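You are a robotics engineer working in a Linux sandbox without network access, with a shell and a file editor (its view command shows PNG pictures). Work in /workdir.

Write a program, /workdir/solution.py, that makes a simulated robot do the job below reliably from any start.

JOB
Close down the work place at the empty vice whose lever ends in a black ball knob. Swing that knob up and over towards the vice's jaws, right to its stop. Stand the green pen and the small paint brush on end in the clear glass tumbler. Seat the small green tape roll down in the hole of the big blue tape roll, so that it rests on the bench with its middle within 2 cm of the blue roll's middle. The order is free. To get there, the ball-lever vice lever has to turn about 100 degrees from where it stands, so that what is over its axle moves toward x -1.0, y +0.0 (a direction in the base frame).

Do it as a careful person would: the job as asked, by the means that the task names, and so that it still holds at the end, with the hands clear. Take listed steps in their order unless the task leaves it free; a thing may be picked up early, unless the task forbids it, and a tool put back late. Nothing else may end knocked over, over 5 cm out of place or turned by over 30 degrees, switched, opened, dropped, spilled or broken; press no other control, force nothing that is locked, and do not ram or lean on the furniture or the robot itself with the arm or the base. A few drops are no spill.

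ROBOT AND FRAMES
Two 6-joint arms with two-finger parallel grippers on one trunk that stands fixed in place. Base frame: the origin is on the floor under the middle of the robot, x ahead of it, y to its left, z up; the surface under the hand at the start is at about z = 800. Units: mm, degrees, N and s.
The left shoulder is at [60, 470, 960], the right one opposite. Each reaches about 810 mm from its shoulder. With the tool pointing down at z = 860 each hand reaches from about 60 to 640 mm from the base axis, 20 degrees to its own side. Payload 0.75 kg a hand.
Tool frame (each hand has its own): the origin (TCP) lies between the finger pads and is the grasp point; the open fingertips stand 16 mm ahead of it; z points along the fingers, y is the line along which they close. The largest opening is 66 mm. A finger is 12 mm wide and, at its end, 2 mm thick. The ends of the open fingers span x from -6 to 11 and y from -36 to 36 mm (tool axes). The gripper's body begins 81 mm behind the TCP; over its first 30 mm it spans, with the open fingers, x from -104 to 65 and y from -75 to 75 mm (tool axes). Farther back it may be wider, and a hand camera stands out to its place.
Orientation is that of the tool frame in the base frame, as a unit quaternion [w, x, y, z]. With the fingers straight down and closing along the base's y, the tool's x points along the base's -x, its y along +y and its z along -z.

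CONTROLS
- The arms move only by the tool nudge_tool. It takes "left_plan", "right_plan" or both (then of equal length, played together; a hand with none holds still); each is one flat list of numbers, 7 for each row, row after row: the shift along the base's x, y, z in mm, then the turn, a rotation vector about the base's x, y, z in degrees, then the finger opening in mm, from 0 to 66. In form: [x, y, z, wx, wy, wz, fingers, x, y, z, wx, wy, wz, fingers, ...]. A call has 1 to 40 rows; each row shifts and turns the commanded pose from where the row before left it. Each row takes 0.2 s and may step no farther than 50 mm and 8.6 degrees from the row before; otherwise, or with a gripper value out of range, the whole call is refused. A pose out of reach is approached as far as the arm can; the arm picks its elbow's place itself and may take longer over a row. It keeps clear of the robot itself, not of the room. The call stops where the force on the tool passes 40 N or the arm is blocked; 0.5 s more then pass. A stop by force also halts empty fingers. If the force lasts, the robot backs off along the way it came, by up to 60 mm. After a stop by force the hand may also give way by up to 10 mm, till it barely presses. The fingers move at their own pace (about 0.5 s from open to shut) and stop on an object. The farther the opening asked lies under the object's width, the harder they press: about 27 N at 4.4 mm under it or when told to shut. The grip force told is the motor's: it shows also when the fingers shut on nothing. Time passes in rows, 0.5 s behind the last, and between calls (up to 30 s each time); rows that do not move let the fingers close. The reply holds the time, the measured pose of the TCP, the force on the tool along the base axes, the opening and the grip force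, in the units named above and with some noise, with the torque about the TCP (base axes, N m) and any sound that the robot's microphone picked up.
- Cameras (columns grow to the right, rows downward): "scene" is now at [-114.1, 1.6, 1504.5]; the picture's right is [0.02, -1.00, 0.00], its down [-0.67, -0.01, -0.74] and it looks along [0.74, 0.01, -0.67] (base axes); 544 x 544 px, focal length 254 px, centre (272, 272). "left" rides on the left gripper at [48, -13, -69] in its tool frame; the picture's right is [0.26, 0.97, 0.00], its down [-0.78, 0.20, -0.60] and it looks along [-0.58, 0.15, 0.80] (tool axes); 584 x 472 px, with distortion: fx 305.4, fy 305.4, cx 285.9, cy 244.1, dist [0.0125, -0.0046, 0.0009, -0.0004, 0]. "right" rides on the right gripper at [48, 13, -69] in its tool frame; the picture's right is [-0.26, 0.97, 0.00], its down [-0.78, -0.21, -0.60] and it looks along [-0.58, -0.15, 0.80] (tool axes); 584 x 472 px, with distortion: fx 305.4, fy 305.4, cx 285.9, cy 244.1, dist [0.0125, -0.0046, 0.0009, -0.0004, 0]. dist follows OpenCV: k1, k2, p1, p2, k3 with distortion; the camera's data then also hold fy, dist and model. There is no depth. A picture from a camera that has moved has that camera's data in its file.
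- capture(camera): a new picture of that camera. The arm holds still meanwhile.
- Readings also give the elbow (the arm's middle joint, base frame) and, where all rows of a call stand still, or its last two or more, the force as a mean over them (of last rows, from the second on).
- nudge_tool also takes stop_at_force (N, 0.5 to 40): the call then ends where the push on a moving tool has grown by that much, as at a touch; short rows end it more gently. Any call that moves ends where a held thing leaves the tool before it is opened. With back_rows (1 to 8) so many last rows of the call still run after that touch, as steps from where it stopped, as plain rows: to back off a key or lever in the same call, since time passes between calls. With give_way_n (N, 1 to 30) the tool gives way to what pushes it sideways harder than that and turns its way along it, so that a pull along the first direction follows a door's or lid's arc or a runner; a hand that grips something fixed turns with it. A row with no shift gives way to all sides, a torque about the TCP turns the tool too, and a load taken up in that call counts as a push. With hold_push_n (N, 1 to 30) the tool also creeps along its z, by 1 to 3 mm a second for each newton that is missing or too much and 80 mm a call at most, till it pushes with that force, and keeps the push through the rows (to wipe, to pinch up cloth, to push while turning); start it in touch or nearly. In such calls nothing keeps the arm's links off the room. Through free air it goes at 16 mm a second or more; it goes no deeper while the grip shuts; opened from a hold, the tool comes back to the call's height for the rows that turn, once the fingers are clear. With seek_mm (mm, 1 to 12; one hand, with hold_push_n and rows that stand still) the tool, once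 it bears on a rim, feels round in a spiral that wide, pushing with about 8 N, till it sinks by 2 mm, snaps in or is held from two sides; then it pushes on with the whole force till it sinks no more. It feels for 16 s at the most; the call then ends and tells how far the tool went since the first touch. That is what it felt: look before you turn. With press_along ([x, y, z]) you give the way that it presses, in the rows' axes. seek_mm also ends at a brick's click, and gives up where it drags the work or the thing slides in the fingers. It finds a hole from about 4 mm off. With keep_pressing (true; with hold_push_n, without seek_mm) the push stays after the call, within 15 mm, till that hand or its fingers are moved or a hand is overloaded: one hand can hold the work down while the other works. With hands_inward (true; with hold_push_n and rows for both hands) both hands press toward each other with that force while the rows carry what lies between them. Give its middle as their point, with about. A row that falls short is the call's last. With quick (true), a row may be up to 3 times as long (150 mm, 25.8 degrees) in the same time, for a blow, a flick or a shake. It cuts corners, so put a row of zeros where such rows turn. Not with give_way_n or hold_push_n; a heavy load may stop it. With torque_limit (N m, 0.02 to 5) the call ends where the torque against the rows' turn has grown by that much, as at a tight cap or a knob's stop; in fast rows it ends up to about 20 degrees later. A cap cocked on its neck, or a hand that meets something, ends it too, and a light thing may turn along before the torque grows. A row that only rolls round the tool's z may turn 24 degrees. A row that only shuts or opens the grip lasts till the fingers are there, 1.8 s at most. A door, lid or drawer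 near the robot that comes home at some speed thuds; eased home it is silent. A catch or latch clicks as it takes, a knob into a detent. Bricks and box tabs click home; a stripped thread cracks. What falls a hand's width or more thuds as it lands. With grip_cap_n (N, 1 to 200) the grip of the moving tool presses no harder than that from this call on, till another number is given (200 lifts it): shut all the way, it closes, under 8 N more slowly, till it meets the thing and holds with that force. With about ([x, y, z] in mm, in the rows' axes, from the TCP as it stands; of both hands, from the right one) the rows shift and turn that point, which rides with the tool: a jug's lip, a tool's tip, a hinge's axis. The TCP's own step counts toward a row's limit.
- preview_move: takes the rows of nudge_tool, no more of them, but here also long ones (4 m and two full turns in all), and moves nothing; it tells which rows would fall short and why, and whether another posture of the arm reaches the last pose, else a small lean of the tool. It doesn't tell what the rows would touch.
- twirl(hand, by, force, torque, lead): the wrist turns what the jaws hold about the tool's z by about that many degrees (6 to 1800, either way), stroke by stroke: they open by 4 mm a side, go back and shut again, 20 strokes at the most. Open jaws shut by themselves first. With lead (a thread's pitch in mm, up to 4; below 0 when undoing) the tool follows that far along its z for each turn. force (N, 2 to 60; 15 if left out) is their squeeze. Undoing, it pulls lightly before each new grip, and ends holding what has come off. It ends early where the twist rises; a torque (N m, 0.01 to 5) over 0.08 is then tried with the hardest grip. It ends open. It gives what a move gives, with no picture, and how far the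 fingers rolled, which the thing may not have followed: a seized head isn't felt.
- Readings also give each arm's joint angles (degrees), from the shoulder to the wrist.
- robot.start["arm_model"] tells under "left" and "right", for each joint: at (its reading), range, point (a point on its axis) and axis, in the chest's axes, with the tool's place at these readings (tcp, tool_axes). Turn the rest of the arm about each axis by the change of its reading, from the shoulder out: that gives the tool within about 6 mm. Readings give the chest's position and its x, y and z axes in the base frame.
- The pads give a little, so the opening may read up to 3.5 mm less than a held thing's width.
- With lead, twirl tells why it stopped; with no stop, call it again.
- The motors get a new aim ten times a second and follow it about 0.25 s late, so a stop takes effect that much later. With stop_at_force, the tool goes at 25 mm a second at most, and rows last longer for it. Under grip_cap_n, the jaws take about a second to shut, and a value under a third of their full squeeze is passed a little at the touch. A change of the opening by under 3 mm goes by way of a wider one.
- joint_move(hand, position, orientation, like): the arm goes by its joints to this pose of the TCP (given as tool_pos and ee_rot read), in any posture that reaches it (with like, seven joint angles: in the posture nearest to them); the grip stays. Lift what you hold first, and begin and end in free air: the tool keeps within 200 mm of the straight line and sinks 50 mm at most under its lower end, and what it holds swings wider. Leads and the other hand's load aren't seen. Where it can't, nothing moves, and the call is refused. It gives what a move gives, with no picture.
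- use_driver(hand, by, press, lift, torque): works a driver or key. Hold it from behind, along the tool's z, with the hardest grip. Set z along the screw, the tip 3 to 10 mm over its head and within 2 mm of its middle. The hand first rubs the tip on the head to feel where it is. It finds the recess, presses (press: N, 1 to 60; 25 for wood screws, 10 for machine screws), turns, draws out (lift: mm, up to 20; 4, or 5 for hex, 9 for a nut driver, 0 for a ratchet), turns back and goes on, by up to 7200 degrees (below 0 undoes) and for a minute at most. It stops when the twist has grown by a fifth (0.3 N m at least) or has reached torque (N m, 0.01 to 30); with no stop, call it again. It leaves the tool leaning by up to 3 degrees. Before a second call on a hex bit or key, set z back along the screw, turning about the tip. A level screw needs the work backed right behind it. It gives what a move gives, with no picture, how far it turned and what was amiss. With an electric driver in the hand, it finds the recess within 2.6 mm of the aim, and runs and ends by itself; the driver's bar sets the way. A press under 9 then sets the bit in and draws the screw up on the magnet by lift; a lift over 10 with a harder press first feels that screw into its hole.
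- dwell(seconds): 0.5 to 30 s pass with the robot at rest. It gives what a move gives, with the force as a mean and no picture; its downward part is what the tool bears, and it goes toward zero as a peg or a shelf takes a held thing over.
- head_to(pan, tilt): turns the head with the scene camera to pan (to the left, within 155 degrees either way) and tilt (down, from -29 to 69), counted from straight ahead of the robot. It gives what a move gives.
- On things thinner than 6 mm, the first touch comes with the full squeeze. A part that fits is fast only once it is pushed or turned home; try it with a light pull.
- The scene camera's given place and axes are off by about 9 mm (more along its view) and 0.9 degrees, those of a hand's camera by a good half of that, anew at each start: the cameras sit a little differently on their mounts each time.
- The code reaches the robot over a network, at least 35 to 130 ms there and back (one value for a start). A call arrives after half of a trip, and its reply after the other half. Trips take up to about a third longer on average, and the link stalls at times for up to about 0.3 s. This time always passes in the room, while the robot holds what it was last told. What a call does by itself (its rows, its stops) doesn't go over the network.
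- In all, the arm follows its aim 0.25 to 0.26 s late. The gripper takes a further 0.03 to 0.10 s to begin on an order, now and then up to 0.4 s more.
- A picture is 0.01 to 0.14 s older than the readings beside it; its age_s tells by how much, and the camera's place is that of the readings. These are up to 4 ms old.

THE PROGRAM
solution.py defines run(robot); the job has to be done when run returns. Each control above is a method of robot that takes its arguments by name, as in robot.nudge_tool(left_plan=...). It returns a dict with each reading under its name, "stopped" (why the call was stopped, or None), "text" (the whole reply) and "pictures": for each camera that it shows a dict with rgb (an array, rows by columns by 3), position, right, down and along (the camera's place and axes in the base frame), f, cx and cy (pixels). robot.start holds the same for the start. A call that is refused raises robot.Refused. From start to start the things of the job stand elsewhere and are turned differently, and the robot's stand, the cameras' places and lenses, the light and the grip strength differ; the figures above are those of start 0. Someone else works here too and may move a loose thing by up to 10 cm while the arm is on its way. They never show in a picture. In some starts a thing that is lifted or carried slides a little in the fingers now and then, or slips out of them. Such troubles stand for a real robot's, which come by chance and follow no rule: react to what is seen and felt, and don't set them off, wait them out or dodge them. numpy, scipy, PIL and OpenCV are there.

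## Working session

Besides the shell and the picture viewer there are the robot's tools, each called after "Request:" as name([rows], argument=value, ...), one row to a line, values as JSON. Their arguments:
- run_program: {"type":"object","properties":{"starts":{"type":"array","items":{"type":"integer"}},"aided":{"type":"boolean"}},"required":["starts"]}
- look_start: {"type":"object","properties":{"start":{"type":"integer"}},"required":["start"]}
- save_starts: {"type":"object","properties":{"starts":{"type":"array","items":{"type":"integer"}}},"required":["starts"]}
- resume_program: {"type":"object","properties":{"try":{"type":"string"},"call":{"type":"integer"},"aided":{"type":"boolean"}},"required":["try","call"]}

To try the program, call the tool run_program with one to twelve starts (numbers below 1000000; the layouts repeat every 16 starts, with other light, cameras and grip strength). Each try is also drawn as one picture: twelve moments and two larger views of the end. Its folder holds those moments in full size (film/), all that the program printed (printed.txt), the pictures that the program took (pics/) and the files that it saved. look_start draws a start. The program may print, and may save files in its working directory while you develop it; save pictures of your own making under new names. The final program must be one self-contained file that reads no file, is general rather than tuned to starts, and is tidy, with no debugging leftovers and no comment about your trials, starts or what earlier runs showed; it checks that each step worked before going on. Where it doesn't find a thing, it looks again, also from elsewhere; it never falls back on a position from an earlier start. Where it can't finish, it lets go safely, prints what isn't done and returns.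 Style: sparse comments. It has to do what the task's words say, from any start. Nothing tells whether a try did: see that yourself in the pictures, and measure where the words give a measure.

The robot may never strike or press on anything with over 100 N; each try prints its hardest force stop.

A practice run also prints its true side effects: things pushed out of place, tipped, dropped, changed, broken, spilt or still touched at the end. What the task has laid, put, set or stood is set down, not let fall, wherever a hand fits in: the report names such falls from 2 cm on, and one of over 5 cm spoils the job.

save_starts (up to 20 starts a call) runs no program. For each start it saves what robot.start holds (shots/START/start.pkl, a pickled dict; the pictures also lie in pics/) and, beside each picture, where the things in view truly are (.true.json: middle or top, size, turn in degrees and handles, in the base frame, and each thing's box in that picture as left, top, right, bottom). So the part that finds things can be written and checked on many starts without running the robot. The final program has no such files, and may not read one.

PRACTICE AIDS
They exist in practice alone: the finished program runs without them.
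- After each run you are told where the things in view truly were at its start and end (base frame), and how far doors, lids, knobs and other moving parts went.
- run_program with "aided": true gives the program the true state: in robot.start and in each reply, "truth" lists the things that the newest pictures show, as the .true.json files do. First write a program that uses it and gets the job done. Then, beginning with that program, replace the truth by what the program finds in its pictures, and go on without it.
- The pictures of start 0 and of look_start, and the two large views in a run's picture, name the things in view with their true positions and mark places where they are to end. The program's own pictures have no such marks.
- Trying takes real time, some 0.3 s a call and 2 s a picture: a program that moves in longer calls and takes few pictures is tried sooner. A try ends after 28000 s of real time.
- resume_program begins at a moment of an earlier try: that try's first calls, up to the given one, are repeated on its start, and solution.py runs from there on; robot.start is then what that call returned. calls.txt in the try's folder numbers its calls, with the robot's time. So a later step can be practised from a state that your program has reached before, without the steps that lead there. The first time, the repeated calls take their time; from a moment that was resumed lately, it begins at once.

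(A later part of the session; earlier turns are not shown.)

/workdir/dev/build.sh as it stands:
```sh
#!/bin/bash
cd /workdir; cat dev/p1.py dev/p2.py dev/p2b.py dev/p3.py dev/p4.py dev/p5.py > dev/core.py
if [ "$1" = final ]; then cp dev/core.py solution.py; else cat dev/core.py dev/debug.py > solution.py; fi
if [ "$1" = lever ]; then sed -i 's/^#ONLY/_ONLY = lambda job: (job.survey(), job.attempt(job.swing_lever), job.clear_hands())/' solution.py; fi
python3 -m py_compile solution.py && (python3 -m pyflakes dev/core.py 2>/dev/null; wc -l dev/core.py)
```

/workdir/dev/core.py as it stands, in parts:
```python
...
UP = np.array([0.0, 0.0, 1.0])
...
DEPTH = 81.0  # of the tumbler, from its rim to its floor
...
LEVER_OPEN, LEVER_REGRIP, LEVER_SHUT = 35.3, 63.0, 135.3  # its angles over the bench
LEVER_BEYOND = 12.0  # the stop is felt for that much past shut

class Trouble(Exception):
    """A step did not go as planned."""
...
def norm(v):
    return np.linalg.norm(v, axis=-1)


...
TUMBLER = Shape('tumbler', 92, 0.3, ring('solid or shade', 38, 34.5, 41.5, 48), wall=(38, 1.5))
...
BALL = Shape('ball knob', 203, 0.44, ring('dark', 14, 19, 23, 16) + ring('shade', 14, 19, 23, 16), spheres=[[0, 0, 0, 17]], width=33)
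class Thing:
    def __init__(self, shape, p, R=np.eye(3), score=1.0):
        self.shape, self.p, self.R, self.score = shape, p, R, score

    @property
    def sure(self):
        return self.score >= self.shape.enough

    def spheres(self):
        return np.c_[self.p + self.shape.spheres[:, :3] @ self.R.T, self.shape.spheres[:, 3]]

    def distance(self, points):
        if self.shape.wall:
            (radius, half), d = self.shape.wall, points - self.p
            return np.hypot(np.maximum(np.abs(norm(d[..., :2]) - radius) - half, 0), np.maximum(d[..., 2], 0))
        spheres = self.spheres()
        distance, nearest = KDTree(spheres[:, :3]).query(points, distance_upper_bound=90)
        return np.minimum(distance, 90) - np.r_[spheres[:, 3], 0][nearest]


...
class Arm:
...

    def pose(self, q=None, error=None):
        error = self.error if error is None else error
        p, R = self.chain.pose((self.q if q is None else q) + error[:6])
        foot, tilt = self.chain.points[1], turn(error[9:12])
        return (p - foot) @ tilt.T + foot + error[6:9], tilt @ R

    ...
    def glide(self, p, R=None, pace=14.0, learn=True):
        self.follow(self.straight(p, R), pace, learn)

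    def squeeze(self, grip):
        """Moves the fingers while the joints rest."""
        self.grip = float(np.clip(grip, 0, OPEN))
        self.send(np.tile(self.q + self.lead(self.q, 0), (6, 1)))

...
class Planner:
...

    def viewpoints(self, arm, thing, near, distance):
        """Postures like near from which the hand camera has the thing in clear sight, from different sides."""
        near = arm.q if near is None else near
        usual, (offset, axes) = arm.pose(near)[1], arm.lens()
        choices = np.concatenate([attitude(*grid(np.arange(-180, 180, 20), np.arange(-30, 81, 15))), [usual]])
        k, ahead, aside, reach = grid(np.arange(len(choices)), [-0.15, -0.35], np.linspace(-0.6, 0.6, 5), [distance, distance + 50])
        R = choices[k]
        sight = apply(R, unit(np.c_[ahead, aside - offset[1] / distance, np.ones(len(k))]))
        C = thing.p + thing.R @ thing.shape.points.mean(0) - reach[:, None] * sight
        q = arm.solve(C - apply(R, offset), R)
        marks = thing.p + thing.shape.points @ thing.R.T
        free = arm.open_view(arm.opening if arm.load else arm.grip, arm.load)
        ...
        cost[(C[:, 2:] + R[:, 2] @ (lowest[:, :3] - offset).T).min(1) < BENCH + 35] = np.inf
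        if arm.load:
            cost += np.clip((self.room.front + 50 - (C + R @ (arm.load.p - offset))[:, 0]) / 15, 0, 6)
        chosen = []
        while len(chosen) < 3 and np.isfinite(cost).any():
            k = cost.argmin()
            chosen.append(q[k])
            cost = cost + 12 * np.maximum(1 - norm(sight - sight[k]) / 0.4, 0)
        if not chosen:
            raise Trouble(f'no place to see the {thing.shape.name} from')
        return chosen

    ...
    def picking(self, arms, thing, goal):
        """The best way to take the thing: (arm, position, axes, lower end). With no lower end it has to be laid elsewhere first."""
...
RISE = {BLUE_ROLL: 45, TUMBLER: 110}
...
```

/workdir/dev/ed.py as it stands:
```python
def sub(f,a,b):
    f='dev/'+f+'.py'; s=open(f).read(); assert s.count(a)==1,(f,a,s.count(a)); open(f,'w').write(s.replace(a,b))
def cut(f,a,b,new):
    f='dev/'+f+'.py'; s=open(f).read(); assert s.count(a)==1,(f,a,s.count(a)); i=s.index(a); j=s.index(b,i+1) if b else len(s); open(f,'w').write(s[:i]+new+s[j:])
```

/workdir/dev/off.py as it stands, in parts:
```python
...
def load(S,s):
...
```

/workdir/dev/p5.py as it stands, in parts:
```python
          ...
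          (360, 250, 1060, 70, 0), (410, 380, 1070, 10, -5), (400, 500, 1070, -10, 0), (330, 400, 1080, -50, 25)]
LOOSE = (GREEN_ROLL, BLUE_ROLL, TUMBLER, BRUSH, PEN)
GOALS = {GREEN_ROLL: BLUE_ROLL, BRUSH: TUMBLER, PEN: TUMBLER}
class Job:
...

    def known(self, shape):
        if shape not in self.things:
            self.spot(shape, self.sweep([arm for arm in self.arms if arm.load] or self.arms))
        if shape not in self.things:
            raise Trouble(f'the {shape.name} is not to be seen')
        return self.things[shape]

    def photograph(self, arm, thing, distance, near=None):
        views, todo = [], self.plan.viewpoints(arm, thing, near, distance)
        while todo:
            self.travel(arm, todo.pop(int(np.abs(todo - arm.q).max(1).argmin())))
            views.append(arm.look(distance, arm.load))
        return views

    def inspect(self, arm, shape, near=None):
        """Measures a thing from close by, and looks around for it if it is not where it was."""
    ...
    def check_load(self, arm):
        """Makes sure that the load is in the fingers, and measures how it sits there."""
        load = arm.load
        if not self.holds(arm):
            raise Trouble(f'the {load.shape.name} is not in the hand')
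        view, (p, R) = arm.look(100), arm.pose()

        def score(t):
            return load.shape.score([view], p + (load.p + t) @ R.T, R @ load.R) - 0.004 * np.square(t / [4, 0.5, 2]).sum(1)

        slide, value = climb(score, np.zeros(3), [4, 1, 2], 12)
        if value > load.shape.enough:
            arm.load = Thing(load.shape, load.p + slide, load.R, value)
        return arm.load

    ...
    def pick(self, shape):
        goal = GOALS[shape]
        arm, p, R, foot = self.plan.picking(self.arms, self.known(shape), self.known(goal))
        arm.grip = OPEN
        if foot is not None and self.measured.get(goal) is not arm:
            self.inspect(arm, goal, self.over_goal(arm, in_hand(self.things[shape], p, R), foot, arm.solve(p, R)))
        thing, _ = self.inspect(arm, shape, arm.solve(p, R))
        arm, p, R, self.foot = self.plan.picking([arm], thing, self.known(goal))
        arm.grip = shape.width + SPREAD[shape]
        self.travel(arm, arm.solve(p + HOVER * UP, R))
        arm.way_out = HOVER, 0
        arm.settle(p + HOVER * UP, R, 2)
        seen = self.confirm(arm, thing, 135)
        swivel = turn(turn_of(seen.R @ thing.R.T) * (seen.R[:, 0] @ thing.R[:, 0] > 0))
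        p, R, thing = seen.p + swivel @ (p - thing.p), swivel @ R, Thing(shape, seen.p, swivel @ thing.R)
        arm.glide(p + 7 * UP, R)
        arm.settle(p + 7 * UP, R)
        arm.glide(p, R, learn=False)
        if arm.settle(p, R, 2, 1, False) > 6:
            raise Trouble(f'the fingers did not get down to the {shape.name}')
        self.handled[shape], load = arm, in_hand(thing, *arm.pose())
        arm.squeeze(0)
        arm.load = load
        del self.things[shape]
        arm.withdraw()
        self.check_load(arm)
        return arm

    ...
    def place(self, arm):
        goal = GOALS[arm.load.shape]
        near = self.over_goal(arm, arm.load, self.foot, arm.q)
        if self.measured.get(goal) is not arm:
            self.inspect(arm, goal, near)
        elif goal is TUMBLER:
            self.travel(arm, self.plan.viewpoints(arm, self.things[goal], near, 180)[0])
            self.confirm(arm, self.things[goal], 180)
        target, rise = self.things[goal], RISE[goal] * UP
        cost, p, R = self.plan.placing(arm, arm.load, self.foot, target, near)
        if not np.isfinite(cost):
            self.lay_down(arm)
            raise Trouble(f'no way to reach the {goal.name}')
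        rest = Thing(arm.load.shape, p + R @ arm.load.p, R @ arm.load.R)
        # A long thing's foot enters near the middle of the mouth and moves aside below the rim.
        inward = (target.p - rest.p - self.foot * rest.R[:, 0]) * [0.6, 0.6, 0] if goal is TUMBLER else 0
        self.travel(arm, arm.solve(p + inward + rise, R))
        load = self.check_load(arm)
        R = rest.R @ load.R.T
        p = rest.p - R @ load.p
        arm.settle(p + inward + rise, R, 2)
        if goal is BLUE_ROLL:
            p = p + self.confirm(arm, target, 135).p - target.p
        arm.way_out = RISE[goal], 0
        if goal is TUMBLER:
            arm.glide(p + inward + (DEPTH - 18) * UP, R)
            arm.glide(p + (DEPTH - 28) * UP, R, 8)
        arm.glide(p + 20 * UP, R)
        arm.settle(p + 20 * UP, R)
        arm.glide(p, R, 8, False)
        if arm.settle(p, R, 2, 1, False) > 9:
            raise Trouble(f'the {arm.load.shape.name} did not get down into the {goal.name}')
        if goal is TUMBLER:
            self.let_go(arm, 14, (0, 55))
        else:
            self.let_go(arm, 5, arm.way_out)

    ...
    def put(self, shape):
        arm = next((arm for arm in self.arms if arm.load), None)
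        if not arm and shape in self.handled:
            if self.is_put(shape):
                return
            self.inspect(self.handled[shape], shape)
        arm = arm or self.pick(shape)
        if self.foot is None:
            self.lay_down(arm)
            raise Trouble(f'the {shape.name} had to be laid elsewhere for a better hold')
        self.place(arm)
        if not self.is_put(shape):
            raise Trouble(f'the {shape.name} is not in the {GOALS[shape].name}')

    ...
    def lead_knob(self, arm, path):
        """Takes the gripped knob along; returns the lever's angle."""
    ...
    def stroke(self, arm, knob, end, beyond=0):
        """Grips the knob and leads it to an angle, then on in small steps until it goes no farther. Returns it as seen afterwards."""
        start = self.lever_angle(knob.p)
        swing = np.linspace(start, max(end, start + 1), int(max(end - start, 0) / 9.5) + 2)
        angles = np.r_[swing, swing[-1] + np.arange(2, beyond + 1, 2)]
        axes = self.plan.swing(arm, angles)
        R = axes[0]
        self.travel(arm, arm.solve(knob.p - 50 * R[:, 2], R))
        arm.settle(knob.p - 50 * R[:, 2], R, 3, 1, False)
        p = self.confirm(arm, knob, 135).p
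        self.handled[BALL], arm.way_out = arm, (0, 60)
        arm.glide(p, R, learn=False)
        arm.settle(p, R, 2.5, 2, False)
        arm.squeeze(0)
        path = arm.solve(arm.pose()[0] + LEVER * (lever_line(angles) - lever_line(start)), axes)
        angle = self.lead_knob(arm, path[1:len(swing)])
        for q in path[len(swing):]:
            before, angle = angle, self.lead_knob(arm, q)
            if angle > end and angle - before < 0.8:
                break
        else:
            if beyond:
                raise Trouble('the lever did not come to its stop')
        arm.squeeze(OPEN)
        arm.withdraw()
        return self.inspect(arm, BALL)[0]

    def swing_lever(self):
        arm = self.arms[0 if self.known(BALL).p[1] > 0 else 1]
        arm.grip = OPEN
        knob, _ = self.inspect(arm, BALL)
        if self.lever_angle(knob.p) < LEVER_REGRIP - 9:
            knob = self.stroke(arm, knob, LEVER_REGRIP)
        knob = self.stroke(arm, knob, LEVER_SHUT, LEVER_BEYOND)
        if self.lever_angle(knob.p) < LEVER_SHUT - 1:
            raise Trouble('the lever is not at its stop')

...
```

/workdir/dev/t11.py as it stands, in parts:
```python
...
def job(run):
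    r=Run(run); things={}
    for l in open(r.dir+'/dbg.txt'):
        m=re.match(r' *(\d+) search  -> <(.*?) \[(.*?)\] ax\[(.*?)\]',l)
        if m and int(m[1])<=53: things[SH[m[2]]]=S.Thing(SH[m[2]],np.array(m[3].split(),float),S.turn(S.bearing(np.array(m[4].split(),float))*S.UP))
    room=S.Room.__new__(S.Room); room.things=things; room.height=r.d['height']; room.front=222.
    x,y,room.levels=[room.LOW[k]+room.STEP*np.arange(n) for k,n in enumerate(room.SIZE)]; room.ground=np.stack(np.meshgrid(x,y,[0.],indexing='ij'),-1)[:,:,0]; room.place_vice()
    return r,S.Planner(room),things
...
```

```bash
cd /workdir && cat > /tmp/e2.py <<'EOF'
import sys; sys.path.insert(0,'dev')
from ed import *
sub('p5','''        if value > load.shape.enough:
''','''        if value > 1.2 * load.shape.enough:
''')
# lowering with a check for being held up
sub('p3','''    def squeeze(self, grip):
''','''    def lower(self, p, R, pace=14.0):
        self.glide(p, R, pace)
        if self.pose()[0][2] > p[2] + 10:
            raise Trouble(f'something holds the {self.side} hand up')

    def squeeze(self, grip):
''')
sub('p5','''        arm.way_out = RISE[goal], 0
        if goal is TUMBLER:
            arm.glide(p + inward + (DEPTH - 18) * UP, R)
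            arm.glide(p + (DEPTH - 28) * UP, R, 8)
        arm.glide(p + 20 * UP, R)
''','''        # If the load is held up on its way down, it is taken afresh and the goal measured again.
        arm.way_out, self.foot, self.measured[goal] = (RISE[goal], 0), None, None
        if goal is TUMBLER:
            arm.lower(p + inward + (DEPTH - 18) * UP, R)
            arm.lower(p + (DEPTH - 28) * UP, R, 8)
        arm.lower(p + 20 * UP, R)
''')
# looking
sub('p4','''        if not chosen:
            raise Trouble(f'no place to see the {thing.shape.name} from')
''','')
sub('p5','''    def known(self, shape):
        if shape not in self.things:
''','''    def known(self, shape):
        if shape not in self.things and self.sweeps < MOST_SWEEPS:
''')
sub('p5','''    def photograph(self, arm, thing, distance, near=None):
        views, todo = [], self.plan.viewpoints(arm, thing, near, distance)
''','''    def nearer_arm(self, shape):
        return self.arms[0 if self.known(shape).p[1] > 0 else 1]

    def viewpoints(self, arm, thing, distance, near):
        postures = self.plan.viewpoints(arm, thing, distance, arm.q if near is None else near)
        if not postures:
            if not thing.sure:
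                del self.things[thing.shape]
            raise Trouble(f'no place to see the {thing.shape.name} from')
        return postures

    def photograph(self, arm, thing, distance, near=None):
        views, todo = [], self.viewpoints(arm, thing, distance, near)
''')
sub('p4','''    def viewpoints(self, arm, thing, near, distance):''','''    def viewpoints(self, arm, thing, distance, near):''')
sub('p4','''        near = arm.q if near is None else near
''','')
sub('p5','''self.plan.viewpoints(arm, self.things[goal], near, 180)[0]''','''self.viewpoints(arm, self.things[goal], 180, near)[0]''')
sub('p5','''LOOSE = (''','''MOST_SWEEPS = 12
LOOSE = (''')
sub('p5','''        goal = GOALS[shape]
        arm, p, R, foot = self.plan.picking(''','''        goal = GOALS[shape]
        for one in (goal, shape):
            if not self.known(one).sure:
                self.inspect(self.nearer_arm(one), one)
        arm, p, R, foot = self.plan.picking(''')
sub('p5','''            self.inspect(self.handled[shape], shape)
''','''            self.inspect(self.nearer_arm(shape), shape)
''')
sub('p5','''        arm = self.arms[0 if self.known(BALL).p[1] > 0 else 1]
''','''        arm = self.nearer_arm(BALL)
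''')
# the lever's stop
sub('p5','''        angle = self.lead_knob(arm, path[1:len(swing)])
        for q in path[len(swing):]:
            before, angle = angle, self.lead_knob(arm, q)
            if angle > end and angle - before < 0.8:
                break
''','''        angle, stalls = self.lead_knob(arm, path[1:len(swing)]), 0
        for q in path[len(swing):]:
            before, angle = angle, self.lead_knob(arm, q)
            stalls = stalls + 1 if angle > end and angle - before < 0.8 else 0
            if stalls >= (1 if arm.force > 21 else 2):  # under a light push a stall may be mere friction
                break
''')
sub('p3','''    def pose(self, q=None, error=None):
        error = self.error if error is None else error
''','''    @property
    def force(self):
        return norm(self.reply[self.side + '_ft_force'])

    def pose(self, q=None, error=None):
        error = self.error if error is None else error
''')
sub('p1',"LEVER_BEYOND = 12.0","LEVER_BEYOND = 14.0")
EOF
python3 /tmp/e2.py && dev/build.sh && grep -n "arm.grip = OPEN" dev/p5.py
```

```text
1437 dev/core.py
162:        arm.grip = OPEN
241:        arm.grip = OPEN
313:        arm.grip = OPEN
347:            arm.grip = OPEN
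```

```bash
cd /workdir && cat > dev/t40.py <<'EOF'
from t11 import *
for d in sorted(sum([glob.glob(f'runs/{a}*') for a in sys.argv[1:]],[])):
    if not os.path.exists(d+'/dbg.pkl'): continue
    r,plan,things=job(d); arm=r.arms['left' if things[S.BALL].p[1]>0 else 'right']; out=[]
    for beyond in (12,14):
        swing=np.linspace(63,S.LEVER_SHUT,9); angles=np.r_[swing,swing[-1]+np.arange(2,beyond+1,2)]
        try:
            R=plan.swing(arm,angles); out.append(str((R[[0,8,-1],:,2]*100).round().astype(int).tolist()))
        except S.Trouble as e: out.append(str(e))
    print(d[5:],*out)
EOF
export OMP_NUM_THREADS=1; time python3 dev/t40.py 022 024 025
```

```text
022_start13 [[97, -17, -16], [99, -11, -12], [96, -5, -28]] [[97, -17, -16], [98, -10, -19], [95, -4, -32]]
022_start14 [[97, -17, -16], [97, -9, -24], [97, -6, -24]] [[97, -17, -16], [97, -9, -22], [95, -4, -31]]
022_start15 [[97, -17, -19], [97, -9, -24], [97, -6, -24]] [[97, -17, -19], [97, -10, -20], [95, -4, -30]]
022_start18 [[98, 16, -11], [98, 10, -18], [93, 4, -36]] [[98, 16, -11], [97, 9, -22], [93, 3, -37]]
022_start19 [[97, -17, -15], [98, -10, -15], [95, -4, -31]] [[99, 0, -10], [97, 0, -25], [92, 0, -38]]
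022_start21 [[98, 16, -12], [99, 11, -9], [96, 5, -28]] [[98, 16, -12], [98, 10, -19], [95, 4, -32]]
024_start22 [[97, -17, -15], [99, -11, -12], [96, -5, -28]] [[97, -17, -15], [98, -10, -19], [96, -4, -28]]
024_start24 [[97, -17, -15], [99, -11, -11], [96, -5, -28]] [[97, -17, -15], [98, -10, -19], [95, -4, -30]]
024_start25 [[97, 0, -24], [95, 0, -31], [94, 0, -33]] [[97, 0, -24], [95, 0, -32], [95, 0, -31]]
024_start26 [[100, 0, -3], [99, 0, -17], [87, 0, -50]] [[100, 0, -3], [98, 0, -21], [85, 0, -53]]
024_start28 [[97, 17, -15], [96, 8, -27], [97, 5, -26]] [[97, 17, -15], [97, 10, -20], [95, 4, -32]]
024_start32 [[97, -17, -15], [99, -11, -12], [95, -4, -31]] [[97, -17, -15], [97, -10, -20], [94, -3, -33]]
024_start36 [[97, -17, -15], [99, -11, -12], [96, -5, -28]] [[97, -17, -15], [97, -10, -20], [95, -4, -32]]
025_start34 [[98, 16, -11], [99, 11, -8], [97, 5, -26]] [[98, 16, -11], [98, 10, -18], [95, 4, -31]]
025_start35 [[99, 0, -10], [95, 0, -32], [81, 0, -59]] [[99, 0, -10], [95, 0, -32], [80, 0, -60]]
025_start37 [[98, 16, -11], [99, 11, -8], [97, 5, -26]] [[98, 16, -11], [98, 10, -18], [95, 4, -30]]
025_start38 [[97, -17, -16], [97, -10, -20], [93, -3, -37]] [[100, 0, -9], [96, 0, -29], [90, 0, -44]]
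025_start39 [[97, -17, -16], [97, -9, -22], [97, -6, -22]] [[97, -17, -16], [97, -10, -20], [95, -4, -30]]
025_start40 [[97, -17, -15], [97, -10, -20], [91, -3, -41]] [[100, 0, -6], [97, 0, -22], [87, 0, -50]]
025_start41 [[97, 0, -24], [95, 0, -31], [94, 0, -33]] [[97, 0, -24], [95, 0, -32], [95, 0, -31]]
025_start42 [[100, 0, -3], [99, 0, -16], [87, 0, -50]] [[100, 0, -3], [98, 0, -21], [85, 0, -52]]
025_start43 [[98, 16, -14], [99, 11, -9], [95, 5, -30]] [[98, 16, -14], [98, 10, -18], [95, 4, -32]]
025_start44 [[97, 17, -15], [96, 9, -26], [97, 6, -24]] [[97, 17, -15], [98, 10, -19], [95, 4, -31]]
025_start45 [[97, -17, -16], [97, -9, -22], [97, -6, -22]] [[97, -17, -16], [98, -10, -19], [96, -4, -28]]
025_start49 [[97, -17, -16], [97, -9, -22], [97, -6, -22]] [[97, -17, -16], [97, -10, -20], [95, -4, -30]]
real	1m54.376s
user	1m52.870s
sys	0m1.452s
```

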